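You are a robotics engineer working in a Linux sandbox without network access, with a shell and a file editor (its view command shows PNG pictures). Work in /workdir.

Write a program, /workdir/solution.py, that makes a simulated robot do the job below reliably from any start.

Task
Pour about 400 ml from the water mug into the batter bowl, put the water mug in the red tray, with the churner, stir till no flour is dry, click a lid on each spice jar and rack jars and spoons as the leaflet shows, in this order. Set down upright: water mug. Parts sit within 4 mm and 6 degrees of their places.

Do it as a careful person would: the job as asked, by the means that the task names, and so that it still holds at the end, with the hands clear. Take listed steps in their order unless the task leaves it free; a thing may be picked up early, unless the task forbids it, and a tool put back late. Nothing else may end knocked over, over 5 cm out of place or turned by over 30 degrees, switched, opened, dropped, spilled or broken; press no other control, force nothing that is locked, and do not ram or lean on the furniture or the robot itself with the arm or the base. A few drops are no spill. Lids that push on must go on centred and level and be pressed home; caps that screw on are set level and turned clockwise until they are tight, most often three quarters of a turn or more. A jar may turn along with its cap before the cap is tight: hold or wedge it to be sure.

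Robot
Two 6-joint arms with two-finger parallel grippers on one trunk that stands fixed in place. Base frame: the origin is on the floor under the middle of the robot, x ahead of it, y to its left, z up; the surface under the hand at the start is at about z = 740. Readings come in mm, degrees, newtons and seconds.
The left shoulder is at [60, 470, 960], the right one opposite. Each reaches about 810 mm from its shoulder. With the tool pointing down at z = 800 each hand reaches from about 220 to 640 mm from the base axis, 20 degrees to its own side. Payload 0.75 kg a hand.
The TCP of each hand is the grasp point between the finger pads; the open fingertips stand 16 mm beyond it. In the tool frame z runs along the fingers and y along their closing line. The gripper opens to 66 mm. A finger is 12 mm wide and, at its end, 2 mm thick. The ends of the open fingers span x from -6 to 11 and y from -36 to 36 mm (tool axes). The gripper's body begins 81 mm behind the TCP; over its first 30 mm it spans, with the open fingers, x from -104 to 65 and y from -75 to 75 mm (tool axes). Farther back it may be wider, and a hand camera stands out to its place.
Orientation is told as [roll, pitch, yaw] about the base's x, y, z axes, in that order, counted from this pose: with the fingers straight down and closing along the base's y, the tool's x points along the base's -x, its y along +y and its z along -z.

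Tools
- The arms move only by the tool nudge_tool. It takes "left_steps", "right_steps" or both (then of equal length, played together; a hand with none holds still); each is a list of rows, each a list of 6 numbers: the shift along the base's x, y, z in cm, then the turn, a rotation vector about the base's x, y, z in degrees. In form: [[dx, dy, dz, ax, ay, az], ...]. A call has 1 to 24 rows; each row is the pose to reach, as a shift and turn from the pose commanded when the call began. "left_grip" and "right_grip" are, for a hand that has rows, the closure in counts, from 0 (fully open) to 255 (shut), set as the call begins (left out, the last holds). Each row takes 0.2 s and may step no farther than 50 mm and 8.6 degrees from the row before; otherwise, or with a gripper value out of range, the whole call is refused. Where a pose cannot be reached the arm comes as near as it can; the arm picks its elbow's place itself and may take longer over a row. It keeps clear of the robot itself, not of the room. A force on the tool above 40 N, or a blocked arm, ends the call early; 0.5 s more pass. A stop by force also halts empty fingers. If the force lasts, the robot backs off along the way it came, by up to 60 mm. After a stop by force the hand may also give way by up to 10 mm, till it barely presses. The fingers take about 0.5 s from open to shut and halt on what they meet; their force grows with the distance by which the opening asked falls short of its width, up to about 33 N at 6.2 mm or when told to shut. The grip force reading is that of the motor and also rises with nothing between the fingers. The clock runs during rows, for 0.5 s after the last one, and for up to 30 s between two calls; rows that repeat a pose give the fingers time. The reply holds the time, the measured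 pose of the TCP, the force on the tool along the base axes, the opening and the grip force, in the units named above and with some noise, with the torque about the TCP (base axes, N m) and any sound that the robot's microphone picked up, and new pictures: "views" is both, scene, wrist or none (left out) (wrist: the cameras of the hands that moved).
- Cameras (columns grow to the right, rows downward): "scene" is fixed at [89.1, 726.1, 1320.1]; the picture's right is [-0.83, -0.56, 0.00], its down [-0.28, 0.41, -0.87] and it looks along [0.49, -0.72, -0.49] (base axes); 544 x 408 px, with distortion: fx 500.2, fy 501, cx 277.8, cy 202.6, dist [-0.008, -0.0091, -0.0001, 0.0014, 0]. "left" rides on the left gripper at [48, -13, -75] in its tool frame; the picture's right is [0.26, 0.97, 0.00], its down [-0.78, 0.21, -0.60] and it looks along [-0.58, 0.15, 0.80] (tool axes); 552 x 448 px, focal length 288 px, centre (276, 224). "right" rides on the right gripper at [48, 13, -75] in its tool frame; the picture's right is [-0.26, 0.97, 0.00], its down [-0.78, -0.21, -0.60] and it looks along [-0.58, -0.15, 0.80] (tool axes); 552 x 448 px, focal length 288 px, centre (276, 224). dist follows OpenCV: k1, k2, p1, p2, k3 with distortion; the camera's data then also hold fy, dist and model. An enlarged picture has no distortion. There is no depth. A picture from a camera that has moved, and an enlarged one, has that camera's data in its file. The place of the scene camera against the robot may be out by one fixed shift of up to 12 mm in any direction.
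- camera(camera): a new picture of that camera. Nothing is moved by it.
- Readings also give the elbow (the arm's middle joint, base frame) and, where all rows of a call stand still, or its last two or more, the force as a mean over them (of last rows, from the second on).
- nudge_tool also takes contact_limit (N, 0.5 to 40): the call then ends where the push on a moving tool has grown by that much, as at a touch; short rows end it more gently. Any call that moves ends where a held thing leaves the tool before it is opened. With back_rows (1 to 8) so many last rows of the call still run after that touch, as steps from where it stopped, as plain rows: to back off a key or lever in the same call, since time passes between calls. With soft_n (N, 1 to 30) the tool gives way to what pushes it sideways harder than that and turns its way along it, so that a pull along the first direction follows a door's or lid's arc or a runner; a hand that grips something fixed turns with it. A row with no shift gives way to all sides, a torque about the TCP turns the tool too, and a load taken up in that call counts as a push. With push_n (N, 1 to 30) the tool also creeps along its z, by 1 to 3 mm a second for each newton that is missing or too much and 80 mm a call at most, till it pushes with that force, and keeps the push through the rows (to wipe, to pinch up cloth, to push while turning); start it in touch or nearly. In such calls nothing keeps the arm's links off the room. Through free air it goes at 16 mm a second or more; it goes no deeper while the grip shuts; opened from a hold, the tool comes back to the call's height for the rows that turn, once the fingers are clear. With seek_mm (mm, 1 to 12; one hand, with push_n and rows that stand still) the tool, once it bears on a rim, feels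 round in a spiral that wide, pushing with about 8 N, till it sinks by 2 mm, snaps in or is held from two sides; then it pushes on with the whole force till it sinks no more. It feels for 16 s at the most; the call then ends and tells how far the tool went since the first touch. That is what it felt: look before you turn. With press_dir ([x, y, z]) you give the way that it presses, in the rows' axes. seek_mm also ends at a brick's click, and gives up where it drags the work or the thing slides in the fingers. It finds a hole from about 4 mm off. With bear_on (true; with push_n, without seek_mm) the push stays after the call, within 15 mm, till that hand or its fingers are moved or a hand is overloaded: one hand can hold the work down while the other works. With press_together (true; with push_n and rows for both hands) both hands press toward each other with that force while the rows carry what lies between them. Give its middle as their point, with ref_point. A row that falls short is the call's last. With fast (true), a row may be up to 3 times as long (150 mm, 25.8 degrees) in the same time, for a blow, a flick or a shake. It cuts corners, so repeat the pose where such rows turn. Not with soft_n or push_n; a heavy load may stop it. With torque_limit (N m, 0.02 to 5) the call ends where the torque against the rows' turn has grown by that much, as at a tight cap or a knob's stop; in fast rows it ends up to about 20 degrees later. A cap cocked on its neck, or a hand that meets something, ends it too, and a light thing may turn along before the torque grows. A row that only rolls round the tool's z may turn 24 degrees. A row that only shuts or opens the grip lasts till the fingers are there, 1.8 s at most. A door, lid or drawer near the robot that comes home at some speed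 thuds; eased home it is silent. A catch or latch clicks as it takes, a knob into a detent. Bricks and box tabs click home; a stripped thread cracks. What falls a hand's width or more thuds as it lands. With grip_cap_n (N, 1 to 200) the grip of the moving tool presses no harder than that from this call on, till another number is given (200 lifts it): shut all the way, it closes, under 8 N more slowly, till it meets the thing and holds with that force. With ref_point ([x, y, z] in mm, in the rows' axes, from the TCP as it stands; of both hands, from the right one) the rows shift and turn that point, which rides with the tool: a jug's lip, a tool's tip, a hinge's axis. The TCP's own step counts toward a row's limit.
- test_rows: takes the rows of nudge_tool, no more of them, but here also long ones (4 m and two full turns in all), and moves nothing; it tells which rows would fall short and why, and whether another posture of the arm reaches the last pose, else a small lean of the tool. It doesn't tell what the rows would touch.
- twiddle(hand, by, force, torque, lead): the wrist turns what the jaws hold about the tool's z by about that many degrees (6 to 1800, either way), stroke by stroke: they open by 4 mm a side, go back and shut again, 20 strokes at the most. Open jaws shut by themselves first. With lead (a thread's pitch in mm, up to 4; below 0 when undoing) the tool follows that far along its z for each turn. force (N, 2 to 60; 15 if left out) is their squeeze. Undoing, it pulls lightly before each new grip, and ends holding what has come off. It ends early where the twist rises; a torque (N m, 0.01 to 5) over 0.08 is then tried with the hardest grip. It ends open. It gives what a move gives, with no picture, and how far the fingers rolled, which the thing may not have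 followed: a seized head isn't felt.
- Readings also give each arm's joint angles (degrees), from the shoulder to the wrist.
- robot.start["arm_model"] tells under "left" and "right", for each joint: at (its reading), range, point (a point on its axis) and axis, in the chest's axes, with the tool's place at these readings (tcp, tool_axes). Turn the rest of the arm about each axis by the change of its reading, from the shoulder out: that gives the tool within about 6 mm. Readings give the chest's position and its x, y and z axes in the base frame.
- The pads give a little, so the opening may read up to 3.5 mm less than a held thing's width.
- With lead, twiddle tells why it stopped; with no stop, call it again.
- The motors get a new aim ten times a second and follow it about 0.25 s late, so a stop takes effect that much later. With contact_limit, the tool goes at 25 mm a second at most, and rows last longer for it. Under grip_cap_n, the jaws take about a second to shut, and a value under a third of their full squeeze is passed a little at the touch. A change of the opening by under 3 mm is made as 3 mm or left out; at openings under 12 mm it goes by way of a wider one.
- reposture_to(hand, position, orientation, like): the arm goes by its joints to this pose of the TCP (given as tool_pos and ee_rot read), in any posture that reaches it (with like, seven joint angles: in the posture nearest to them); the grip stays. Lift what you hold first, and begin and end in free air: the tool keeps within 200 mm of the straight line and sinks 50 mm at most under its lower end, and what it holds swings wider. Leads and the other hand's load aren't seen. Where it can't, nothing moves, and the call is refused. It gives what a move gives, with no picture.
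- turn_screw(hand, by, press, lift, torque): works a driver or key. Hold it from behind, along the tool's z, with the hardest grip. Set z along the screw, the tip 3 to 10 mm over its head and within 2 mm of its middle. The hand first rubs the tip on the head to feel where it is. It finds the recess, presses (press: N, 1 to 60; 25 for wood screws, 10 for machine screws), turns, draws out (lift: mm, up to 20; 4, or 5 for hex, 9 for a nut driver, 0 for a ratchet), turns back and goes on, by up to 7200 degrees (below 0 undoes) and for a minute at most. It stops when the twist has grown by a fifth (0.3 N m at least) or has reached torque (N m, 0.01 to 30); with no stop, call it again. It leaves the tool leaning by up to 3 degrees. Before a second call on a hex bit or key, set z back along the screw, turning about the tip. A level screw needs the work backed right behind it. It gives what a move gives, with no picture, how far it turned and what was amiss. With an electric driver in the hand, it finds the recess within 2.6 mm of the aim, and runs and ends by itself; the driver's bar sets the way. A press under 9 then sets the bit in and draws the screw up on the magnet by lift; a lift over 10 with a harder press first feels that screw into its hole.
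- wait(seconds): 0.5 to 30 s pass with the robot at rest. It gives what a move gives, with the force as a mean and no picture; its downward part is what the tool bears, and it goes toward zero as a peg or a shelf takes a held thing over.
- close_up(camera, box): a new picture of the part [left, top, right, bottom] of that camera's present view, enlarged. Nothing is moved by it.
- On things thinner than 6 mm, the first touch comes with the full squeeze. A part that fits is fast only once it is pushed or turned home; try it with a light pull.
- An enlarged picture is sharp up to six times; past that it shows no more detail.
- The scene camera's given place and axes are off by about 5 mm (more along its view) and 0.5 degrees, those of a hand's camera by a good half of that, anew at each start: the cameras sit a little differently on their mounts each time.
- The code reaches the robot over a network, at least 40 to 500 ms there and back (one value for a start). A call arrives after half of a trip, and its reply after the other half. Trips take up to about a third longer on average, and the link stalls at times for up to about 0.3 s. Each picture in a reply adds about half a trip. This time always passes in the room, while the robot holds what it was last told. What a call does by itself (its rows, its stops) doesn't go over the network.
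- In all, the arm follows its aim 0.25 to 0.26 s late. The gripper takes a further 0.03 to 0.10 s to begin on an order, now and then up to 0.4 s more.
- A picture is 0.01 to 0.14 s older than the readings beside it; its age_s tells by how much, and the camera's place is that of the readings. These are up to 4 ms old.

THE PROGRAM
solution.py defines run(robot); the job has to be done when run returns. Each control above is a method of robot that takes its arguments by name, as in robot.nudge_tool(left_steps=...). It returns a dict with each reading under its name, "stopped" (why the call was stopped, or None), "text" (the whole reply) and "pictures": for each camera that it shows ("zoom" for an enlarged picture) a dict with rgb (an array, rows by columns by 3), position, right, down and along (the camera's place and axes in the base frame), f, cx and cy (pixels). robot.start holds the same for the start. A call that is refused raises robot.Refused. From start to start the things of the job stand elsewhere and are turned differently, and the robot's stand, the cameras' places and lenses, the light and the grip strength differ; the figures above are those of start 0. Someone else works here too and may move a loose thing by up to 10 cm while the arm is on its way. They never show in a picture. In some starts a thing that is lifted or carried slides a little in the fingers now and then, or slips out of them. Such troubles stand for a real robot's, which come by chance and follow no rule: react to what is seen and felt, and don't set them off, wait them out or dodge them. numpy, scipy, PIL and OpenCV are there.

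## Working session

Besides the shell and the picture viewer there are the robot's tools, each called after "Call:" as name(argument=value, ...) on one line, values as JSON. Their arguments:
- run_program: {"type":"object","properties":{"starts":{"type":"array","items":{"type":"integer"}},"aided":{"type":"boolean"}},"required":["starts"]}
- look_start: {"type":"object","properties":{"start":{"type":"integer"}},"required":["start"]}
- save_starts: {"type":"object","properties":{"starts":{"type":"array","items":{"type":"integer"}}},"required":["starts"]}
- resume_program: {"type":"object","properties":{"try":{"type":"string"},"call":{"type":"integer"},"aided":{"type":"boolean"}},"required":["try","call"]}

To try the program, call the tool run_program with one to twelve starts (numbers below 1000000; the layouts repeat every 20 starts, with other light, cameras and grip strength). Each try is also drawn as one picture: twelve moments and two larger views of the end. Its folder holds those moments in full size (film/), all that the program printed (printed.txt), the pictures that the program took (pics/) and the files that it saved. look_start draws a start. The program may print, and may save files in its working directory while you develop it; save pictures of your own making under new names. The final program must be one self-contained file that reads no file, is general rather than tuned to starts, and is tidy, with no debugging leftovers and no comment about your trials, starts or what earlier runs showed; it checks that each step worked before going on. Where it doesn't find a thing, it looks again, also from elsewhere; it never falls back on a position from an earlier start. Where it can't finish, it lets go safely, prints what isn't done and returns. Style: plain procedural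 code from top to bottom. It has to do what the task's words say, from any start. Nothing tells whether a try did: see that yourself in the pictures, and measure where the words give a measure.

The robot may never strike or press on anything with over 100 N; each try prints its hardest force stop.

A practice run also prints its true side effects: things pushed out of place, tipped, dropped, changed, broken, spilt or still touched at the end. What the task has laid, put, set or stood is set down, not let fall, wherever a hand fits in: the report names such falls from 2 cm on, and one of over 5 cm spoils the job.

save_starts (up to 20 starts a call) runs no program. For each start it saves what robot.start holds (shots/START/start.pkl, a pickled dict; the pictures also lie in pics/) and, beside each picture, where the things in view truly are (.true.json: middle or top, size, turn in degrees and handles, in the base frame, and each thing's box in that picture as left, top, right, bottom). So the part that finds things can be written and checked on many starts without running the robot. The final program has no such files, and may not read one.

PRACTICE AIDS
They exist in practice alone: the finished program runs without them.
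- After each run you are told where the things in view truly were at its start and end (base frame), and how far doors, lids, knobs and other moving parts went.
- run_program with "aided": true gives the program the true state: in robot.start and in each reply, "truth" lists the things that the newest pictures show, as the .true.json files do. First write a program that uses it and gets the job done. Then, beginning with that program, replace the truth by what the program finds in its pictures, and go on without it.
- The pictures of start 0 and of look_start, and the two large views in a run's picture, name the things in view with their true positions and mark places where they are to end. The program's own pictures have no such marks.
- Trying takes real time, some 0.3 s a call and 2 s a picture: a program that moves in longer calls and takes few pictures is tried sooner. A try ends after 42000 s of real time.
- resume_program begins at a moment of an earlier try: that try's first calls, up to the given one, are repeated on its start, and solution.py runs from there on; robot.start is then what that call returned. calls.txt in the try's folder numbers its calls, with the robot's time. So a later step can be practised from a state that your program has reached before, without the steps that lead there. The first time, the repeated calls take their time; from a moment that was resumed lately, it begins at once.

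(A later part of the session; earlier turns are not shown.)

```bash
cd /workdir; cat parts/c_view.py parts/d_things.py
```

```text
# ---------------------------------------------------------------- pictures

# Colours as log(R/G), log(B/G) and log(G), each less the table's, then the spread in brightness.
COLOURS = {
    'turmeric': (0.47, -1.13, -0.1, 0.5), 'chilli': (1.1, -0.13, -0.93, 0.5), 'mustard': (0.35, 0.05, -1.1, 0.45),
    'salt': (0.17, 0.15, 0.28, 0.2), 'cumin': (0.37, -0.23, -0.48, 0.35), 'coriander': (0.07, -0.45, -0.27, 0.4),
    'steel': (0.19, 0.11, -0.1, 0.7), 'china': (0.19, 0.16, 0.0, 0.5), 'teak': (0.59, -0.45, -0.75, 0.7),
    'mug': (0.19, 0.10, -0.8, 0.5), 'flour': (0.22, -0.04, 0.22, 0.3), 'wood': (0.54, -0.31, -0.45, 0.6),
    'red': (1.28, -0.17, -1.1, 0.5), 'table': (0.0, 0.0, -0.1, 0.9),
}
GLINT = (0.19, 0.12, 0.3)
SPICES = ('turmeric', 'chilli', 'mustard', 'salt', 'cumin', 'coriander')
SEARCH_AREA = np.array([[180.0, -740.0], [850.0, 620.0]])
FINGER = np.array([[x, y, z] for z, half, inner, outer in ((16, 6, 0, 2), (-25, 13, 0, 18), (-62, 24, 1, 32))
                   for x in (-half, half) for y in (inner, outer)], float)


def camera_pose(view, errors=None):
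    """Place and axes of a hand camera, its mounting error included."""
    arm = state.arms[view.hand]
    errors = arm.errors if errors is None else errors
    point, axes = tool_pose(view.hand, view.q, errors)
    return point + axes @ (arm.mount[0] + errors[11:14]), axes @ arm.mount[1] @ turn(errors[14:17])


def project(view, points):
    seen = (points - view.place) @ view.axes
    return seen[..., :2] / np.maximum(seen[..., 2:], 1) * view.f + view.centre


def back_project(view, pixels, height):
    rays = np.c_[(pixels - view.centre) / view.f, np.ones(len(pixels))] @ view.axes.T
    return view.place + rays * ((TABLE + height - view.place[2]) / np.minimum(rays[:, 2], -0.05))[:, None]


def sample(image, pixels):
    grid = np.clip(pixels - 0.5, -10, 5000).astype(np.float32).reshape(len(pixels), -1, 2)
    values = cv2.remap(image, grid, None, cv2.INTER_LINEAR, borderMode=cv2.BORDER_CONSTANT)
    return values.reshape(pixels.shape[:-1] + image.shape[2:])


def hide(view, points, margin):
    """Leave the outline of these points out of a view's usable part."""
    hull = cv2.convexHull(np.clip(project(view, points), -5000, 5000).astype(np.int32))
    cv2.fillConvexPoly(view.free, hull, 0)
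    cv2.polylines(view.free, [hull], True, 0, 2 * margin)


def finger_points(gap, side):
    return (FINGER + [0, gap / 2, 0]) * [1, side, 1]


def blank_view(hand, q, lens):
    """A hand camera's view without its picture; `free` marks the pixels that fingers and load leave."""
    arm = state.arms[hand]
    view = Record(hand=hand, q=q, f=lens['f'], centre=np.array([lens['cx'], lens['cy']]), sightings=[])
    view.place, view.axes = camera_pose(view)
    view.free = np.pad(np.ones(np.array(lens['rgb'].shape[:2]) - 6, np.float32), 3)
    point, axes = tool_pose(hand, q)
    for side in (-1, 1):
        hide(view, point + finger_points(arm.gap, side) @ axes.T, 10)
    view.past_fingers = view.free.copy()
    if arm.load:
        hide(view, point + to_world(arm.grasp, bulk_points(arm.load)) @ axes.T, 8)
    return view


def shows(view, points):
    return (sample(view.free, project(view, points)) > 0.99) & ((points - view.place) @ view.axes[:, 2] > 30)


def make_view(hand, picture):
    arm = state.arms[hand]
    axes = camera_axes(picture) @ arm.mount[1].T
    view = blank_view(hand, nominal_joints(hand, picture['position'] - axes @ arm.mount[0], axes, arm.q), picture)
    view.rgb = cv2.GaussianBlur(picture['rgb'].astype(np.float32), (0, 0), 0.6)
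    logs = np.log(view.rgb + 4)
    view.colour = np.dstack([logs[..., 0] - logs[..., 1], logs[..., 2] - logs[..., 1], logs[..., 1]])
    spots = project(view, table_grid(8))
    seen = sample(view.colour, spots)[sample(view.free, spots) > 0.99]
    green = seen[(seen[:, 0] < -0.07) & (seen[:, 1] < -0.04) & (seen[:, 1] > -0.45) & (seen[:, 2] > 3.9)]
    if len(green) > 40:
        arm.table_colour = np.median(green, axis=0)
    view.colour -= arm.table_colour
    view.colour[view.rgb.min(2) > 225] = GLINT
    return view


def table_grid(step):
    return np.stack(np.meshgrid(*[np.arange(a, b, step) for a, b in SEARCH_AREA.T], [TABLE], indexing='ij'), -1)[:, :, 0]


def likeness(colours, name):
    """How well colours match a named one, from 0 to 1."""
    a, b, brightness, spread = COLOURS[name]
    tolerance = 0.06 + 0.25 * np.hypot(a, b)
    return np.exp(-((colours[..., 0] - a) ** 2 + (colours[..., 1] - b) ** 2) / tolerance ** 2
                  - ((colours[..., 2] - brightness) / spread) ** 2 / 2).astype(np.float32)


# ------------------------------------------------------------- calibration

# Joint offsets, base shift, base tilt, camera shift and camera turn.
ERROR_SPREAD = np.array([0.7, 0.7, 0.7, 2, 2, 3, 6, 6, 6, 0.3, 0.3, 2, 2, 2, 0.3, 0.3, 0.3])


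def camera_slopes(view):
    """How the camera shifts and turns (radians) with each of its arm's errors."""
    def change(errors):
        place, axes = camera_pose(view, errors)
        spin = axes @ view.axes.T
        return np.r_[place, spin[2, 1], spin[0, 2], spin[1, 0]]
    return slopes(change, state.arms[view.hand].errors, 0.01)[1]


def round_blobs(view):
    """The free-standing jar-sized patches of a view: middle pixel, height and colour number."""
    mask = ((view.colour[..., 0] > 0.1) | (view.colour[..., 1] < -0.3)) * view.free
    mask = cv2.morphologyEx(mask.astype(np.uint8), cv2.MORPH_OPEN, np.ones((3, 3)))
    blobs = []
    for contour in cv2.findContours(mask, cv2.RETR_EXTERNAL, cv2.CHAIN_APPROX_NONE)[0]:
        pixels = contour[:, 0] + 0.5
        if cv2.contourArea(contour) < max(120, 0.85 * cv2.contourArea(cv2.convexHull(contour))) \
                or sample(view.free, pixels + 2 * unit(pixels - pixels.mean(0))).min() < 0.5:
            continue
        colour = np.median(sample(view.colour, 0.6 * pixels + 0.4 * pixels.mean(0)), axis=0)
        name = max(SPICES + ('steel',), key=lambda name: likeness(colour, name))
        pale = name in ('salt', 'steel')
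        height = 14.5 if pale else 25.0
        middle, sides, _ = cv2.minAreaRect(back_project(view, pixels, height)[:, :2].astype(np.float32))
        if np.all((middle > SEARCH_AREA[0]) & (middle < SEARCH_AREA[1])) and 38 < min(sides) < 60 \
                and max(sides) < (min(sides) + 6 if pale else 105) and unit(view.place - at(middle, height))[2] > 0.55:
            blobs.append(np.r_[project(view, at(middle, height)), height, 6 if pale else SPICES.index(name)])
    return np.array(blobs).reshape(-1, 4)


def calibrate_roughly(views):
    """Fit both arms' errors so that the blobs of all views fall on each other."""
    found = [(view, blobs) for view, blobs in ((view, round_blobs(view)) for view in views) if len(blobs)]
    if len(found) < 6:
        raise Trouble('too little was seen to calibrate the cameras')
    colour = np.concatenate([blobs[:, 3] for _, blobs in found])
    first, second = np.where(np.triu(colour[:, None] == colour, 1))
    prior = np.tile(ERROR_SPREAD, 2) ** -2
    for width in (45, 35, 28, 22, 17, 13, 10, 8, 6, 5, 4, 4):
        places, shifts = [], []
        for view, blobs in found:
            points = back_project(view, blobs[:, :2], blobs[:, 2])
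            rays, twist = (points - view.place)[:, :, None], camera_slopes(view)
            moves = twist[:3] + np.cross(twist[3:], rays, axisa=0, axisb=1, axisc=1)
            shift = np.zeros((len(points), 2, 34))
            shift[:, :, error_slice(view.hand)] = (moves - rays * moves[:, 2:] / rays[:, 2:])[:, :2]
            places.append(points[:, :2])
            shifts.append(shift)
        places, shifts = np.concatenate(places), np.concatenate(shifts)
        gaps = places[first] - places[second]
        misfit = (length(gaps) / width) ** 2
        weight = np.where(colour[first] < 6, 1 / (1 + misfit) ** 2, np.exp(-misfit)) / (2 * width + 10)
        rows = (shifts[first] - shifts[second]).reshape(-1, 34)
        weighted = rows.T * np.repeat(weight, 2)
        pull = weighted @ gaps.ravel() + prior * all_errors()
        adjust_errors(-np.linalg.solve(weighted @ rows + np.diag(prior), pull), views)


def error_slice(hand):
    return slice(0, 17) if hand == 'left' else slice(17, 34)


def all_errors():
    return np.r_[state.arms['left'].errors, state.arms['right'].errors]


def adjust_errors(step, views):
    for hand, arm in state.arms.items():
        arm.errors = arm.errors + step[error_slice(hand)]
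    for view in views:
        view.place, view.axes = camera_pose(view)


# ------------------------------------------------------------------ things
# A thing's frame has its origin under its middle. Its x runs along a handle or
# a shaft; the rack's x runs toward the spoon slots and its y toward the back.

LID_RADIUS, LID_HEIGHT = 23.95, 14.5
JAR_RADIUS, JAR_HEIGHT = 21.0, 58.0
SPICE_RADIUS, SPICE_HEIGHT = 19.0, 42.7
CAPPED_HEIGHT = 61.0
MUG_RIM, MUG_HEIGHT, MUG_HANDLE = 42.0, 129.0, 76.5
BOWL_RIM, BOWL_HEIGHT = 92.0, 81.0
RACK_TOP, RACK_FLOOR = 28.0, 14.0
TRAY_FLOOR = 5.0
SHAFT_HEIGHT = 15.5
HOLES = {name: np.array([-119.0 + 64 * (n % 3), 40.0 - 68 * (n // 3)]) for n, name in enumerate(SPICES)}
LABEL = np.array([26.4, 6.1, 0])
SLOTS = (np.array([74.5, 0.0]), np.array([128.0, 0.0]))
CHURNER_ENDS = {-1: ((-114, 9), (-104, 15.5)), 1: ((114, 13), (111, 15.5))}  # rings: x and radius
SPOON_RIM = np.array([[-59, 0, 13.5], [-56, 11, 14.3], [-46.5, 19, 14.3], [-35, 22.5, 14.3], [-24, 23, 14.2], [-12, 20, 15.5],
                      [-2, 14, 18], [10, 10.7, 22.5], [25, 8.8, 26.7], [40, 7.7, 30], [54, 6.7, 33.3], [60, 0, 34]])

# Patches that make up the look of each kind from above: weight, colour (None: the thing's own),
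# height, a core box (x from, x to, half width) and the range of distances from that box.
PATCHES = {
    'rack': [(1, 'teak', 25, -155, 155, 68, 0, 1), (-1, 'teak', 25, -159, 159, 72, 6, 18)],
    'tray': [(1, 'red', 3, -30, 30, 30, 0, 20), (-1, 'red', 3, -30, 30, 30, 28, 38)],
    'bowl': [(0.6, 'flour', 14, 0, 0, 0, 0, 42), (-0.3, 'flour', 14, 0, 0, 0, 60, 75),
             (-0.8, 'table', 80, 0, 0, 0, 87, 92), (0.8, 'table', 80, 0, 0, 0, 95, 100)],
    'mug': [(1, 'mug', 128, 0, 0, 0, 0, 37), (-1, 'mug', 128, 0, 0, 0, 46, 54),
            (-0.3, 'table', 117, 50, 74, 0, 0, 4), (0.3, 'table', 117, 60, 74, 0, 10, 14)],
    'churner': [(0.8, 'wood', 15, -80, 80, 0, 0, 6), (-0.8, 'wood', 15, -100, 100, 0, 20, 26)]
    + [patch for x in (-99, 99) for patch in ((-0.3, 'table', 15, x, x, 0, 0, 14), (0.3, 'table', 15, x, x, 0, 19, 24))],
    'jar': [(1, None, 34, 0, 0, 0, 0, 17), (-1, None, 34, 0, 0, 0, 33, 41)],
    'spoon': [(0.5, 'china', 12, -30, -25, 0, 0, 19), (0.5, 'china', 26, 12, 50, 0, 0, 5),
              (-0.5, 'china', 12, -34, -25, 0, 27, 33), (-0.5, 'china', 26, 20, 52, 0, 13, 19)],
}
for kind, top in (('lid', LID_HEIGHT), ('capped', CAPPED_HEIGHT)):
    PATCHES[kind] = [(1, 'steel', top, 0, 0, 0, 0, 21), (-1, 'steel', top, 0, 0, 0, 27, 33),
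                     (-0.2, 'table', top, 0, 0, 0, 0, 21), (0.2, 'table', top, 0, 0, 0, 27, 33)]
SEARCH_TURNS = {'rack': np.arange(-120, -59, 2), 'tray': np.arange(0, 90, 6), 'mug': np.arange(0, 360, 4),
                'churner': np.arange(0, 180, 2), 'spoon': np.arange(0, 360, 5)}
# Room that each kind takes up: core box (x from, x to, y from, y to), margin round it, height.
BULK = {
    'rack': [(-159, 47, -72, 72, 0, RACK_TOP), (47, 159, -72, 72, 0, 20)],
    'tray': [(-42, 42, -42, 42, 12, 8)], 'bowl': [(0, 0, 0, 0, BOWL_RIM, BOWL_HEIGHT)],
    'mug': [(0, 0, 0, 0, MUG_RIM, MUG_HEIGHT), (0, MUG_HANDLE, 0, 0, 6, 123)],
    'churner': [(-105, 105, 0, 0, 9, 25), (-99, -99, 0, 0, 16, 31), (92, 99, 0, 0, 16, 31)],
    'jar': [(0, 0, 0, 0, JAR_RADIUS, JAR_HEIGHT)], 'capped': [(0, 0, 0, 0, LID_RADIUS, CAPPED_HEIGHT)],
    'lid': [(0, 0, 0, 0, LID_RADIUS, LID_HEIGHT)],
    'spoon': [(-36, -24, 0, 0, 23, 18), (0, 52, 0, 0, 8, 36)],
}
EDGE_NOISE = {'lid': 0.3, 'capped': 0.4, 'rack': 0.4, 'mug': 0.6, 'jar': 0.7, 'spoon': 0.9, 'tray': 1.2, 'churner': 1.2}
# Blur moves all edges of a thing out or in together, so that part of a misfit counts little.
BLUR_SHARE = 0.8
CELL = 2.5


def to_world(thing, points):
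    return thing.origin + np.asarray(points, float) @ thing.axes.T


def to_local(thing, points):
    return (points - thing.origin) @ thing.axes


def yaw_of(thing):
    return heading(thing.axes[:, 0])


def things_of(kind):
    return [thing for thing in state.things if thing.kind == kind]


def the(name):
    return next(thing for thing in state.things if thing.name == name)


def known_things(*but):
    return [thing for thing in state.things if thing.status == 'known' and not any(thing is other for other in but)]


def posed(thing, origin, axes):
    """A stand-in for a thing in another pose."""
    return Record(**{**vars(thing), 'origin': origin, 'axes': axes})


def bulk_points(thing):
    """Points on the foot and the top of a thing, in its frame."""
    around = np.array([direction(angle) for angle in range(0, 360, 45)])
    return np.concatenate([np.array([x, y, z]) + margin * around for x0, x1, y0, y1, margin, top in BULK[thing.kind]
                           for x in np.linspace(x0, x1, 1 + int((x1 - x0) / 30 + 0.9))
                           for y in np.linspace(y0, y1, 1 + int((y1 - y0) / 30 + 0.9)) for z in (0, top)])


def box_distance(x, y, x0, x1, y0, y1):
    return np.hypot(x - np.clip(x, x0, x1), y - np.clip(y, y0, y1))


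def side_distance(thing, points):
    """Distance of points from a thing as seen from above."""
    local = to_local(thing, points)
    return np.min([box_distance(local[..., 0], local[..., 1], *part[:4]) - part[4] for part in BULK[thing.kind]], 0)


def plan_view(views, colour, height):
    """How much each table cell looks like a colour at this height, over all views."""
    grid = table_grid(CELL) + height * UP
    total, seen = np.zeros(grid.shape[:2]), np.zeros(grid.shape[:2])
    for view in views:
        pixels, rays = project(view, grid), view.place - grid
        weight = sample(view.free, pixels) * np.clip(2.5 * unit(rays)[..., 2] - 1, 0, 1)
        total += weight * sample(likeness(view.colour, colour), pixels)
        seen += weight
    return total / (seen + 0.1)


def search(thing, views, ruled_out):
    """The best match for a thing on the table, outside the known ones: score, place and yaw."""
    grid = table_grid(CELL)
    room = np.ones(grid.shape[:2], bool)
    for place in ruled_out:
        room &= length(grid - at(place, 0)) > 30
    for other in known_things():
        if other.kind == 'rack':
            local = to_local(state.leaflet or other, grid)
            room &= (local[..., 1] < 72) | (abs(local[..., 0]) > 165)
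        if other is not thing.support and other.support is not thing:
            room &= side_distance(other, grid) > 8
    patches = PATCHES[thing.kind]
    maps = {key: plan_view(views, key[0] or thing.name, key[1]) for key in {patch[1:3] for patch in patches}}
< truncated lines 310-314 >
...1)
        kernels = dict.fromkeys(maps, 0)
        for weight, colour, height, x0, x1, half, inner, outer in patches:
            gap = box_distance(u, v, x0, x1, -half, half)
            patch = (gap >= inner) & (gap <= outer)
            kernels[colour, height] = kernels[colour, height] + weight * patch / patch.sum()
        score = room * sum(cv2.filter2D(maps[key], -1, kernels[key], borderType=cv2.BORDER_CONSTANT) for key in maps)
        cell = np.unravel_index(score.argmax(), score.shape)
        if score[cell] > best[0]:
            best = (score[cell], grid[cell], yaw)
    return best


# ---------------------------------------------------------------- outlines
# An outline is a list of pieces: colour inside, points, their tangents and outward directions.

def arc(colour, radius, height, angles, centre=(0, 0)):
    out = np.array([direction(angle) for angle in angles])
    return colour, np.r_[centre, height] + radius * out, np.cross(UP, out), out


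def line(colour, start, end, out, count):
    start, end = np.array(start, float), np.array(end, float)
    points = np.linspace(start, end, count + 2)[1:-1]
    return colour, points, np.tile(unit(end - start), (count, 1)), np.tile(np.array(out, float), (count, 1))


def rod(colour, start, end, radius, eye, count):
    """Both sides of a round bar as seen from the eye."""
    start, end = np.array(start, float), np.array(end, float)
    along = unit(end - start)
    toward = eye - start - along * ((eye - start) @ along)
    sine = min(radius / length(toward), 0.9)
    outs = [sine * unit(toward) + s * np.sqrt(1 - sine ** 2) * np.cross(along, unit(toward)) for s in (1, -1)]
    return [line(colour, start + radius * out, end + radius * out, out, count) for out in outs]


def round_end(colour, rings, end, eye):
    """The tip of a turned shaft that lies along x, as seen from the eye."""
    points = np.array([(x, radius * np.cos(a), SHAFT_HEIGHT + radius * np.sin(a))
                       for x, radius in rings for a in np.radians(np.arange(0, 360, 5))])
    ray = unit(points.mean(0) - eye)
    aside = unit(np.cross(ray, (end, 0, 0)))
    outs = np.array([np.cos(a) * np.cross(aside, ray) + np.sin(a) * aside for a in np.radians(np.linspace(-45, 45, 7))])
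    return colour, points[(points @ outs.T).argmax(0)], np.cross(ray, outs), outs


def outline(thing, eye):
    """The edges of a thing that show from the eye, all in the thing's frame."""
    around = np.arange(0, 360, 12)
    if thing.kind == 'lid':
        return [arc('steel', LID_RADIUS, LID_HEIGHT, around)]
    if thing.kind == 'bowl':
        return [arc(None, BOWL_RIM, BOWL_HEIGHT, around)]
    if thing.kind == 'capped':
        return [arc('steel', LID_RADIUS, CAPPED_HEIGHT, around)]
    if thing.kind == 'jar':
        if np.hypot(eye[0], eye[1]) < 0.3 * (eye[2] - SPICE_HEIGHT):
            return [arc(thing.name, SPICE_RADIUS, SPICE_HEIGHT, around)]
        return [arc(thing.name, SPICE_RADIUS, SPICE_HEIGHT, heading(eye) + np.linspace(105, 255, 16))] \
            + rod(thing.name, (0, 0, 24), (0, 0, 38), JAR_RADIUS, eye, 4)
    if thing.kind == 'mug':
        return [arc('mug', MUG_RIM, MUG_HEIGHT, np.arange(20, 341, 8))] \
            + rod(None, (48, 0, 117), (66, 0, 117), 5.5, eye, 4) + rod(None, (MUG_HANDLE, 0, 55), (MUG_HANDLE, 0, 103), 5.5, eye, 4)
    if thing.kind == 'tray':
        return [line('red', rot_z(a) @ (55.5, -38, 6), rot_z(a) @ (55.5, 38, 6), direction(a), 7) for a in range(0, 360, 90)]
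    if thing.kind == 'churner':
        return rod('wood', (-84, 0, SHAFT_HEIGHT), (76, 0, SHAFT_HEIGHT), 7.5, eye, 12) \
            + [round_end('wood', rings, end, eye) for end, rings in CHURNER_ENDS.items()]
    if thing.kind == 'spoon':
        corners = np.r_[SPOON_RIM, SPOON_RIM[-2::-1] * [1, -1, 1]]
        return [line('china', a, b, unit(np.cross(UP, b - a)), 2) for a, b in zip(corners, corners[1:])]
    pieces = [line('teak', (-159, 72, RACK_TOP), (47, 72, RACK_TOP), (0, 1, 0), 14)]
    for x, y in HOLES.values():
        a, b, c, d = np.array([x, y - 33, RACK_TOP]) + np.array([[-1, -1, 0], [1, -1, 0], [1, 1, 0], [-1, 1, 0]]) * LABEL
        pieces += [line('china', a, b, (0, -1, 0), 5), line('china', b, c, (1, 0, 0), 3), line('china', c, d, (0, 1, 0), 5)]
    return pieces


def trace(view, colour, points, tangents, outs, reach):
    """Look for an edge across each point of an outline: its pixel, the normal, and whether it was found."""
    pixels = project(view, points)
    normals = unit(project(view, points + 0.2 * tangents) - pixels)[:, ::-1] * [1, -1]
    normals *= np.sign(((project(view, points + 0.2 * outs) - pixels) * normals).sum(1))[:, None]
    steps = np.arange(-reach - 3, reach + 3.01, 0.5)
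    across = pixels[:, None] + steps[:, None] * normals[:, None]
    rgb = sample(view.rgb, across)
    contrast = np.pad(length(rgb[:, 2:] - rgb[:, :-2]), ((0, 0), (1, 1)))
    if colour:
        inside = likeness(sample(view.colour, across), colour)
        drop = inside[:, 2:-10] - inside[:, 10:-2]
    else:
        drop = contrast[:, 6:-6] / 25
    index = np.arange(len(points))
    peak = (drop * (1 - 0.4 * (steps[6:-6] / reach) ** 2)).argmax(1)
    found = drop[index, peak] > 0.2
    window = peak[:, None] + np.arange(3, 10)
    peak = window[index, contrast[index[:, None], window].argmax(1)]
    before, top, after = (contrast[index, peak + k] for k in (-1, 0, 1))
    offset = steps[peak] + 0.5 * np.clip(0.5 * (before - after) / np.minimum(before - 2 * top + after, -1e-6), -1, 1)
    edges = pixels + offset[:, None] * normals
    return edges, normals, found & (sample(view.free, edges) > 0.99)


def edge_misfit(view, points, edges, normals):
    """Pixels from projected points to their edges, and how that changes as each point moves."""
    seen = (points - view.place) @ view.axes
    slope = np.c_[normals, -(normals * seen[:, :2]).sum(1) / seen[:, 2]] * view.f / seen[:, 2:]
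    return ((project(view, points) - edges) * normals).sum(1), slope @ view.axes.T


def in_sight(view, thing, points):
    """Which points of a thing show in a view, with no jar or mug in front of them."""
    shown, rays = shows(view, points), view.place - points
    for other in known_things():
        if other.kind in ('jar', 'capped', 'mug') and other.number != thing.number:
            radius, top = BULK[other.kind][0][4:]
            nearest = ((other.origin - points) * rays)[:, :2].sum(1) / np.maximum((rays[:, :2] ** 2).sum(1), 1)
            over_top = (other.origin[2] + top - points[:, 2]) / np.maximum(rays[:, 2], 1)
            passing = points + np.clip(nearest, 0, np.maximum(over_top, 0))[:, None] * rays - other.origin
            shown &= (over_top <= 0) | (length(passing[:, :2]) > radius + 2)
    return shown


def sight(view, thing, spread, reaches=(8, 4, 2.5), pivot=np.zeros(3)):
    """Fit a thing's outline to one view. It may shift (mm) along its axes and turn about a pivot by about `spread`."""
    fit = Record(origin=thing.origin, axes=thing.axes, thing=thing)
    change = np.zeros(6)
    prior = np.maximum(np.array(spread, float), 1e-3) ** -2
    for reach in reaches:
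        pieces = outline(thing, to_local(fit, view.place))
        local = np.concatenate([piece[1] for piece in pieces])
        shown = in_sight(view, thing, to_world(fit, local))
        if shown.sum() < 10:
            return None
        traced = [trace(view, colour, to_world(fit, p), t @ fit.axes.T, o @ fit.axes.T, reach if colour else min(reach, 3))
                  for colour, p, t, o in pieces]
        edges, normals, found = (np.concatenate(part) for part in zip(*traced))
        found &= shown
        for _ in range(3):
            misfit, slope = edge_misfit(view, to_world(fit, local), edges, normals)
            slope = slope @ fit.axes
            rows = np.c_[slope, np.radians(np.cross(local - pivot, slope))]
            weighted = rows.T * found / (1 + (3 * misfit / reach) ** 2)
            change = change - np.linalg.solve(weighted @ rows + np.diag(prior), weighted @ misfit + prior * change)
            fit.axes = thing.axes @ turn(change[3:])
            fit.origin = to_world(thing, pivot + change[:3]) - fit.axes @ pivot
    good = found & (abs(misfit) < 0.6 + 2 * EDGE_NOISE[thing.kind])
    fit.local, fit.edges, fit.normals = local[good], edges[good], normals[good]
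    fit.shown, fit.match = shown.mean(), good.sum() / shown.sum()
    return fit


def convincing(fit):
    return fit is not None and fit.match > 0.6 and fit.shown * fit.match > (0.15 if fit.thing.kind == 'rack' else 0.45)


def loosen(thing, shift, yaw):
    """Forget where a thing is to within this much."""
    index = 34 + 3 * thing.number + np.arange(3)
    state.spread[index, index] += np.array([shift, shift, yaw]) ** 2


def absorb(views):
    """Refine the arms' errors and the things' places by the sightings in these views."""
    prior = np.linalg.inv(state.spread)
    moved = np.zeros(len(prior))
    jitter = np.diag(np.array([0.4] * 3 + [np.radians(0.08)] * 3) ** -2)
    for width in (8, 4, 2, 1.2):
        information, pull = prior.copy(), prior @ moved
        for view in views:
            rows, misfits, weights = [], [], []
            for fit in view.sightings:
                points = to_world(fit.thing, fit.local)
                misfit, slope = edge_misfit(view, points, fit.edges, fit.normals)
                row = np.zeros((len(points), 6 + len(prior)))
                row[:, :6] = -np.c_[slope, np.cross(points - view.place, slope)]
                row[:, 40 + 3 * fit.thing.number:][:, :3] = \
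                    np.c_[slope[:, :2], np.radians(np.cross(points - fit.thing.origin, slope)[:, 2])]
                noise = EDGE_NOISE[fit.thing.kind]
                misfit -= BLUR_SHARE * misfit.mean()
                rows.append(row - BLUR_SHARE * row.mean(0))
                misfits.append(misfit)
                weights.append(0.3 / noise ** 2 / (1 + (misfit / (width * 2 * noise)) ** 2))
            if not rows:
                continue
            rows = np.concatenate(rows)
            rows[:, 6:][:, error_slice(view.hand)] = rows[:, :6] @ camera_slopes(view)
            weighted = rows.T * np.concatenate(weights)
            square, push = weighted @ rows, weighted @ np.concatenate(misfits)
            share = square[6:, :6] @ np.linalg.inv(square[:6, :6] + jitter)
            information += square[6:, 6:] - share @ square[:6, 6:]
            pull += push[6:] - share @ push[:6]
        step = -np.linalg.solve(information, pull)
        moved += step
        adjust_errors(step, views)
        for thing, (x, y, yaw) in zip(state.things, step[34:].reshape(-1, 3)):
            thing.origin, thing.axes = thing.origin + [x, y, 0], rot_z(yaw) @ thing.axes
    state.spread = np.linalg.inv(information)


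def list_things():
    """Each thing is 'lost' till its place is 'known'; it may then be 'held', and a lid on its jar is 'used'."""
    names = [(kind, kind) for kind in ('rack', 'tray', 'bowl', 'mug', 'churner')] + [('jar', name) for name in SPICES] \
        + [('spoon', 'spoon %d' % n) for n in (1, 2)] + [('lid', 'lid %d' % n) for n in range(1, 7)]
    state.things = [Record(number=number, kind=kind, name=name, origin=at((0, 0), 0), axes=np.eye(3),
                           status='lost', support=None, home=None, snapped=False) for number, (kind, name) in enumerate(names)]


def sightings_of(thing, views, shift):
    fits = [sight(view, thing, (shift, shift, shift / 2, 0, 0, shift / 2)) for view in views
            if thing.kind != 'bowl' and unit(view.place - thing.origin)[2] > 0.5]
    return [fit for fit in fits if convincing(fit)]


def match_rim(views, origin, reach, step):
    """Search near a place for the faint rim of the glass bowl: how clearly it shows, and where the bowl stands."""
    shifts = np.arange(-reach, reach + 0.1, step)
    places = origin + np.stack(np.meshgrid(shifts, shifts, [0]), -1).reshape(-1, 1, 3)
    outs = np.array([direction(angle) for angle in range(0, 360, 3)])
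    total, count = 0, 20
    for view in views:
        rings = [places + (BOWL_RIM + out) * outs + (BOWL_HEIGHT - 2) * UP for out in (-0.7, 1.3, 3, 5)]
        rim, edge, near, far = (sample(view.rgb, project(view, ring)) for ring in rings)
        shown = shows(view, rings[1])
        total = total + ((np.minimum(length(rim - edge), 14) - np.minimum(length(near - far), 14)) * shown).sum(1)
        count = count + shown.sum(1)
    return (total / count).max(), places[(total / count).argmax(), 0]


def head_first(churner, views):
    """The churner's axes with x toward its head, the end that is fluted."""
    roughness = {}
    for end in (1, -1):
        patch = to_world(churner, [[(end * x, y, 26) for y in np.linspace(-9, 9, 19)] for x in (96, 100, 104)])
        looks = [sample(view.colour, project(view, patch))[..., 2].mean(0) for view in views
                 if shows(view, patch).all() and unit(view.place - patch[1, 9])[2] > 0.7]
        roughness[end] = np.mean([abs(np.diff(look[::2], 2)).mean() for look in looks] or [np.nan])
    return churner.axes @ rot_z(180 if roughness[-1] > roughness[1] else 0)


def place_things(views):
    """Search the views for all lost things. Gives those that were found."""
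    lost = [thing for thing in state.things if thing.status == 'lost']
    for thing in lost:
        ruled_out = []
        if thing.kind == 'bowl' and thing.home:
            clarity, place = match_rim([view for view in views if unit(view.place - thing.origin)[2] > 0.7][:3]
                                       or views[:1], thing.origin, 110, 2)
            if clarity > 1.8:
                thing.origin, thing.status = place, 'known'
        while thing.status == 'lost' and len(ruled_out) < 3:
            score, place, yaw = search(thing, views, ruled_out)
            if score < 0.22:
                break
            ruled_out.append(place)
            trial = posed(thing, place, rot_z(yaw))
            if thing.support and side_distance(thing.support, place) < 0:
                trial.origin = at(place, thing.origin[2] - TABLE)
            else:
                trial.support = None
            if thing.kind == 'bowl' or sightings_of(trial, views, 8):
                thing.origin, thing.support, thing.status = trial.origin, trial.support, 'known'
                thing.axes = head_first(trial, views) if thing.kind == 'churner' else trial.axes
    return [thing for thing in lost if thing.status == 'known']


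def calibrate(views):
    """Find all things in the survey and fit the arms' errors and the places to it."""
    calibrate_roughly(views)
    for _ in range(2):
        list_things()
        place_things(views)
        for shift in (8, 2):
            state.spread = np.diag(np.r_[np.tile(ERROR_SPREAD, 2), np.full(3 * len(state.things), 20)] ** 2)
            for view in views:
                view.sightings = [fit for thing in known_things() for fit in sightings_of(thing, [view], shift)]
            absorb(views)
```

```bash
cd /workdir; cat exp/e20.py; cat tools/ed.py tools/mk.sh tools/log.sh tools/lay.py; cat tools/full.py; cat tools/replay.py
```

```text
SWITCH = open('/workdir/dev_switch').read()
def truth_of(w, near):
    T = [t for t in state.robot.truth if w in t['name'] and 'centre' in t]
    return min(T, key=lambda t: apart(t['centre'], near)) if T else None
def scene_zoom(p, half=45):
    c = state.robot.start['pictures']['scene']; s = (p - c['position']) @ camera_axes(c); u = s[:2] / s[2] * c['f'] + [c['cx'], c['cy']]
    box = np.clip(u + [[-half * 1.33, -half], [half * 1.33, half]], 0, [544, 408]); state.robot.close_up(camera='scene', box=[int(b) for b in box.ravel()])
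def mug_trial(phi, depth, shift):
    mug = the('mug'); C = []
    for side, aside in product((1, -1), (*range(-115, -24, 5), *range(25, 116, 5))):
        lip = rot_z(aside + 180); pad = lip @ [-39, -side * (16 * np.sin(np.radians(phi)) - shift), MUG_HEIGHT - depth]
        hold = make_hold(pad, lip @ tool_axes(90 * side, phi), 0, 30, (1.2, 14), 0, away=55 * UP, lip=lip, side=side)
        s = best_stance('left', mug, hold, site_of(mug))
        if s: C.append((s.cost + abs(wrap(forward(work_pose(s)[1]) - azimuth_to('left', mug.origin))) / 10, s))
    if not C: D('MUG', phi, depth, shift, 'no stance'); return
    s = min(C, key=lambda c: c[0])[1]; t0 = time.time(); grip(mug, s); arm = state.arms['left']; g0 = arm.gap; p, a = tool_pose('left'); was = mug.origin, mug.axes
    take_view('left'); t1 = truth_of('mug', p)
    slide('left', p + 25 * UP, a, .5); take_view('left'); t2 = truth_of('mug', p); o, ax = held_pose('left'); scene_zoom(o + 90 * UP)
    D('MUG', phi, depth, shift, 'side', s.hold.side, 'q5', arm.q[4], 'gap', g0, arm.gap, 'tilt', t1['tilt'], t2['tilt'], 'est', (ax[:, 2] @ rot_z(s.yaw) @ s.hold.lip)[:2] * 57.3, 'z', t2['foot_top_z'], o[2], 'yaw', t1['yaw'], t2['yaw'], 'real', time.time() - t0)
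    slide('left', p, a, .4, True); let_go(s); mug.origin, mug.axes = was
def spoon_trial(spoon, mode, bottom):
    s = stances_at(spoon, site_of(spoon), [h for h in HOLDS['spoon'] if h.exact])
    if not s: return
    s = s[0]; hand = s.hand; arm = state.arms[hand]; grip(spoon, s); t1 = truth_of('spoon', spoon.origin); p, a = tool_pose(hand)
    slide(hand, p + LIFT * UP, a, .5); v = take_view(hand); v.free = v.past_fingers; t2 = truth_of('spoon', spoon.origin); m = posed(spoon, *held_pose(hand))
    f = _sight(v, m, (3, 1, 2, 2, 4, 4), (12, 6, 3), s.hold.point)
    hover(s, s.site.origin, 14); centre(s, s.site.origin + 14 * UP, 1.0); z = lower(s, s.site.origin, 9, bottom); take_view(hand); t3 = truth_of('spoon', spoon.origin); g = arm.gap
    if mode == 'steps':
        for more in (3.5, 7): set_gap(hand, g + more)
    if mode == 'cap': command(hand, [arm.aim_q] * 3, gap=0, grip_cap_n=2); set_gap(hand, g + 7); command(hand, [arm.aim_q], grip_cap_n=200)
    take_view(hand); t4 = truth_of('spoon', spoon.origin)
    let_go(s); inspect(hand, spoon, *work_pose(s)); t5 = truth_of('spoon', spoon.origin)
    D('SPOON', mode, bottom, S(s), 'z', z, 'gap', g, 'yaw', [t['yaw'] for t in (t1, t2, t3, t4, t5)], 'tilt', [t['tilt'] for t in (t2, t3, t4)], 'move', np.subtract(t5['centre'], t1['centre'])[:2] @ rot_z(t1['yaw'])[:2, :2], f and np.r_[to_local(m, to_world(f, s.hold.point)) - s.hold.point, turn_vector(m.axes.T @ f.axes)])
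def main(robot):
    robot = Proxy(robot); state.leaflet, state.water, state.poured, state.troubled, state.undone = None, None, 0.0, False, []
    start_arms(robot); list_things(); attempt('find', 1, survey)
    attempt('level', 1, lambda: D('WATER', water_in_mug('left')))
    set_gap('left', 30); scene_zoom(the('mug').origin + 90 * UP)
    for v in ((30, 6, 5), (30, 9, 5), (30, 6, -2), (30, 9, -2), (36, 7, 0), (36, 10, 4), (24, 7, -4), (30, 8, -7), (30, 8, 12)):
        try: mug_trial(*v)
        except Trouble as e: D('TROUBLE', e); return
    for k, v in enumerate((('fast', -2), ('steps', -2), ('cap', -2), ('fast', 2), ('steps', 1), ('steps', -5)) * 2):
        spoons = [s for s in things_of('spoon') if stances_at(s, site_of(s), [h for h in HOLDS['spoon'] if h.exact])]
        if spoons: attempt('spoon', 1, spoon_trial, spoons[(k // 6) % len(spoons)], *v)
def sub(f,*pairs):
    f='/workdir/parts/'+f; s=open(f).read()
    for a,b in zip(pairs[::2],pairs[1::2]):
        assert s.count(a)==1,(f,s.count(a),a); s=s.replace(a,b)
    open(f,'w').write(s)
#!/bin/bash
cd /workdir; cat parts/[a-z]_*.py parts/dbg.py "$@" > solution.py; python -c "import solution"
#!/bin/bash
# log.sh RUN from to
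grep -av 'TEXT stops so far: [0-9]*, the hardest at [0-9]* N$' /workdir/runs/$1/dbg.txt | awk -F'[][]' -v a=$2 -v b=$3 '$2>=a && $2<=b' | sed 's/  */ /g; s/\[ /[/g; s/ \]/]/g' | cut -c1-${4:-170}
exec(open('/workdir/tools/off.py').read())
def layout(s):
    T={}
    for f in glob.glob('/workdir/shots/%d/pics/*.true.json'%s):
        for t in json.load(open(f))['things']: T[(t['name'],tuple(t.get('centre',t.get('top'))))]=t
    return list(T.values())
def named(T,w): return [t for t in T if w in t['name']]
state.arms={h:Record(errors=np.zeros(17),gap=30,load=None) for h in SIDE}
# offline helpers with all parts
exec(open('/workdir/tools/off.py').read())
for _f in sorted(glob.glob('/workdir/parts/[e-z]_*.py')): exec(compile(open(_f).read(),_f,'exec'))
def pics(run,calls,first=0):
    st,log=pickle.load(open(f'/workdir/runs/{run}/log.pkl','rb'))
    return [list(dec(p)['rgb'][...,::-1] for p in log[c-1-first][2]['pictures'].values())[0] for c in calls]
# replay(run, ck, extra='', stop=None): runs a try's solution.py (+extra source defining main) from a checkpoint on its logged replies
import pickle,sys,os,cv2,numpy as np
class End(BaseException): pass
def replay(run,ck=0,extra='',stop=None,src=None,first=0):
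    st,log=pickle.load(open(f'/workdir/runs/{run}/log.pkl','rb')); os.makedirs('/tmp/replay',exist_ok=True); os.chdir('/tmp/replay')
    G={'__name__':'sol'}; src=src or f'/workdir/runs/{run}/solution.py'; exec(compile(open(src).read()+extra,src,'exec'),G)
    G['DBG']=open('/tmp/replay/dbg.txt','w',buffering=1); G['dump']=lambda:None
    class R:
        start=st; Refused=type('Refused',(Exception,),{}); i=ck-first
        def __getattr__(s,name):
            def g(**k):
                G['last_args']=k
                if s.i>=len(log) or (stop and G['state'].robot.n>=stop) or log[s.i][0]!=name: raise End()
                s.i+=1
                if log[s.i-1][2] is None: raise s.Refused('x')
                r=dict(log[s.i-1][2])
                if r.get('pictures'): r['pictures']={c:dict(p,rgb=cv2.imdecode(p['rgb'],1)) for c,p in r['pictures'].items()}
                return r
            return g
    try: G['main'](R())
    except End as e:
        tb=e.__traceback__; G['frames']={}
        while tb: G['frames'][tb.tb_frame.f_code.co_name]=tb.tb_frame.f_locals; tb=tb.tb_next
    os.chdir('/workdir'); return G
```

```bash
cd /workdir; for s in 1 2 3 4 7 8; do grep -a '\] MUG' runs/019_start$s/dbg.txt | sed 's/  */ /g' | cut -c1-170; echo; done
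```

```text
[76] MUG 30 6 5 side -1 q5 19.8 gap 5.0 4.3 tilt 0 5 est [ 0.5 -1.4] z [749.0, 891.0] 756.9 yaw -156.0 -154.0 real 41.7
[91] MUG 30 9 5 side -1 q5 19.2 gap 4.3 4.0 tilt 1 3 est [ 0.4 -1.1] z [754.0, 890.0] 757.6 yaw -150.0 -149.0 real 55.0
[107] MUG 30 6 -2 side -1 q5 21.4 gap 4.6 4.3 tilt 0 3 est [ 0.4 -1.3] z [752.0, 889.0] 755.9 yaw -138.0 -137.0 real 45.0
[123] MUG 30 9 -2 side -1 q5 19.6 gap 5.6 4.6 tilt 1 5 est [ 0.1 -1.1] z [751.0, 893.0] 758.3 yaw -127.0 -126.0 real 56.0
[140] MUG 36 7 0 side -1 q5 13.8 gap 5.6 4.6 tilt 1 6 est [ 0.1 -0.8] z [750.0, 893.0] 758.6 yaw -123.0 -122.0 real 43.3
[162] MUG 36 10 4 side -1 q5 11.4 gap 6.3 4.6 tilt 3 5 est [-0.3 -2.2] z [746.0, 887.0] 753.8 yaw -128.0 -127.0 real 43.3

[76] MUG 30 6 5 side -1 q5 25.8 gap 4.8 4.4 tilt 0 3 est [ 0.3 -1.7] z [750.0, 887.0] 755.0 yaw -174.0 -172.0 real 28.7
[91] MUG 30 9 5 side 1 q5 26.6 gap 5.6 4.8 tilt 0 8 est [0.2 1.3] z [741.0, 889.0] 756.0 yaw -172.0 -168.0 real 50.2

[76] MUG 30 6 5 side 1 q5 23.4 gap 4.6 4.3 tilt 0 3 est [0.3 1.3] z [750.0, 888.0] 754.7 yaw 112.0 110.0 real 41.4
[91] MUG 30 9 5 side 1 q5 23.1 gap 5.6 4.6 tilt 0 5 est [0.3 1.5] z [751.0, 888.0] 755.8 yaw 106.0 109.0 real 61.4
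[106] MUG 30 6 -2 side 1 q5 23.1 gap 5.3 4.3 tilt 2 8 est [0.2 1.3] z [746.0, 893.0] 756.9 yaw 103.0 102.0 real 42.3
[121] MUG 30 9 -2 side 1 q5 22.7 gap 5.6 4.6 tilt 2 8 est [0.1 1.2] z [746.0, 892.0] 756.2 yaw 106.0 106.0 real 45.9
[137] MUG 36 7 0 side 1 q5 13.4 gap 5.9 4.6 tilt 3 11 est [0.6 1.2] z [743.0, 893.0] 755.9 yaw 105.0 107.0 real 71.8
[153] MUG 36 10 4 side 1 q5 15.2 gap 6.6 5.6 tilt 1 4 est [0.7 1.4] z [752.0, 890.0] 756.6 yaw 114.0 115.0 real 34.2
[168] MUG 24 7 -4 side 1 q5 34.2 gap 5.0 4.6 tilt 1 3 est [0.1 1. ] z [754.0, 890.0] 757.1 yaw 108.0 106.0 real 35.0
[184] MUG 30 8 -7 side 1 q5 24.1 gap 5.9 4.3 tilt 5 8 est [0.3 1.4] z [749.0, 894.0] 757.1 yaw 104.0 103.0 real 54.1
[199] MUG 30 8 12 side -1 q5 24.6 gap 4.3 4.0 tilt 0 2 est [ 0.2 -1.1] z [752.0, 888.0] 757.4 yaw 103.0 103.0 real 30.1

[76] MUG 30 6 5 side 1 q5 24.5 gap 4.2 4.0 tilt 0 3 est [0.2 1.3] z [753.0, 888.0] 757.0 yaw -176.0 -178.0 real 36.4
[91] MUG 30 9 5 side -1 q5 23.4 gap 4.4 4.2 tilt 1 3 est [ 0.4 -1.4] z [754.0, 888.0] 756.9 yaw 163.0 164.0 real 45.1
[106] MUG 30 6 -2 side -1 q5 23.0 gap 5.2 4.8 tilt 1 3 est [ 0.4 -1.2] z [754.0, 889.0] 756.9 yaw 173.0 175.0 real 46.5
[121] MUG 30 9 -2 side 1 q5 22.5 gap 4.2 4.0 tilt 1 2 est [0.4 0.9] z [757.0, 889.0] 758.7 yaw 159.0 158.0 real 61.7
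[136] MUG 36 7 0 side 1 q5 13.4 gap 5.8 4.6 tilt 0 12 est [0.3 1.3] z [740.0, 895.0] 759.2 yaw 144.0 148.0 real 104.5
[152] MUG 36 10 4 side 1 q5 12.3 gap 4.8 4.4 tilt 2 3 est [0.1 1. ] z [755.0, 890.0] 758.1 yaw 141.0 142.0 real 49.2
[168] MUG 24 7 -4 side -1 q5 32.5 gap 4.2 4.0 tilt 0 2 est [ 0.3 -1.3] z [755.0, 890.0] 758.7 yaw 120.0 122.0 real 61.9
[187] MUG 30 8 -7 side -1 q5 21.3 gap 4.4 4.0 tilt 0 3 est [ 0.6 -1. ] z [754.0, 889.0] 757.6 yaw 141.0 142.0 real 72.0

[76] MUG 30 6 5 side -1 q5 22.4 gap 5.5 4.8 tilt 0 3 est [ 0.1 -1.6] z [750.0, 888.0] 755.4 yaw -84.0 -83.0 real 34.9
[91] MUG 30 9 5 side -1 q5 22.3 gap 5.1 4.6 tilt 0 3 est [ 0.5 -1.3] z [755.0, 891.0] 758.3 yaw -83.0 -82.0 real 33.0
[107] MUG 30 6 -2 side -1 q5 22.1 gap 4.6 4.6 tilt 1 3 est [ 0.6 -1.1] z [754.0, 892.0] 757.5 yaw -66.0 -66.0 real 58.5
[122] MUG 30 9 -2 side -1 q5 27.0 gap 4.4 4.4 tilt 1 2 est [ 0.2 -0.9] z [756.0, 890.0] 757.8 yaw -49.0 -49.0 real 58.7
[139] MUG 36 7 0 side -1 q5 15.9 gap 5.7 4.8 tilt 0 4 est [ 0.3 -0.8] z [753.0, 892.0] 759.4 yaw -36.0 -34.0 real 52.8
[155] MUG 36 10 4 side -1 q5 22.0 gap 5.3 5.1 tilt 1 2 est [ 0.2 -0.7] z [757.0, 891.0] 758.9 yaw -25.0 -25.0 real 37.0
[170] MUG 24 7 -4 side -1 q5 29.8 gap 4.8 4.4 tilt 1 5 est [ 0.2 -0.9] z [752.0, 892.0] 757.6 yaw -18.0 -17.0 real 44.5
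[187] MUG 30 8 -7 side -1 q5 25.1 gap 4.2 3.7 tilt 2 3 est [ 0.3 -1.1] z [755.0, 889.0] 757.4 yaw 0.0 1.0 real 73.5
[202] MUG 30 8 12 side -1 q5 23.8 gap 4.4 4.2 tilt 1 3 est [ 0.2 -1.1] z [755.0, 890.0] 758.8 yaw -3.0 -2.0 real 33.1

[72] MUG 30 6 5 side -1 q5 22.2 gap 5.4 4.7 tilt 0 8 est [ 0.1 -1.3] z [745.0, 891.0] 756.1 yaw -75.0 -74.0 real 40.9
[89] MUG 30 9 5 side -1 q5 24.5 gap 5.8 4.9 tilt 0 3 est [ 0.1 -1.4] z [752.0, 888.0] 756.8 yaw -75.0 -75.0 real 35.1
[107] MUG 30 6 -2 side -1 q5 22.7 gap 4.6 4.1 tilt 0 4 est [ 0.1 -1.3] z [750.0, 889.0] 756.9 yaw -63.0 -61.0 real 73.3
[122] MUG 30 9 -2 side -1 q5 24.2 gap 5.3 4.8 tilt 0 3 est [ 0.2 -1.1] z [753.0, 889.0] 756.9 yaw -55.0 -53.0 real 52.1
[138] MUG 36 7 0 side -1 q5 18.5 gap 5.8 5.2 tilt 0 12 est [ 0.1 -1.2] z [740.0, 898.0] 757.4 yaw -41.0 -41.0 real 88.1
[154] MUG 36 10 4 side -1 q5 22.6 gap 6.6 5.3 tilt 0 11 est [ 0.2 -0.8] z [745.0, 895.0] 757.0 yaw -38.0 -42.0 real 73.1
```

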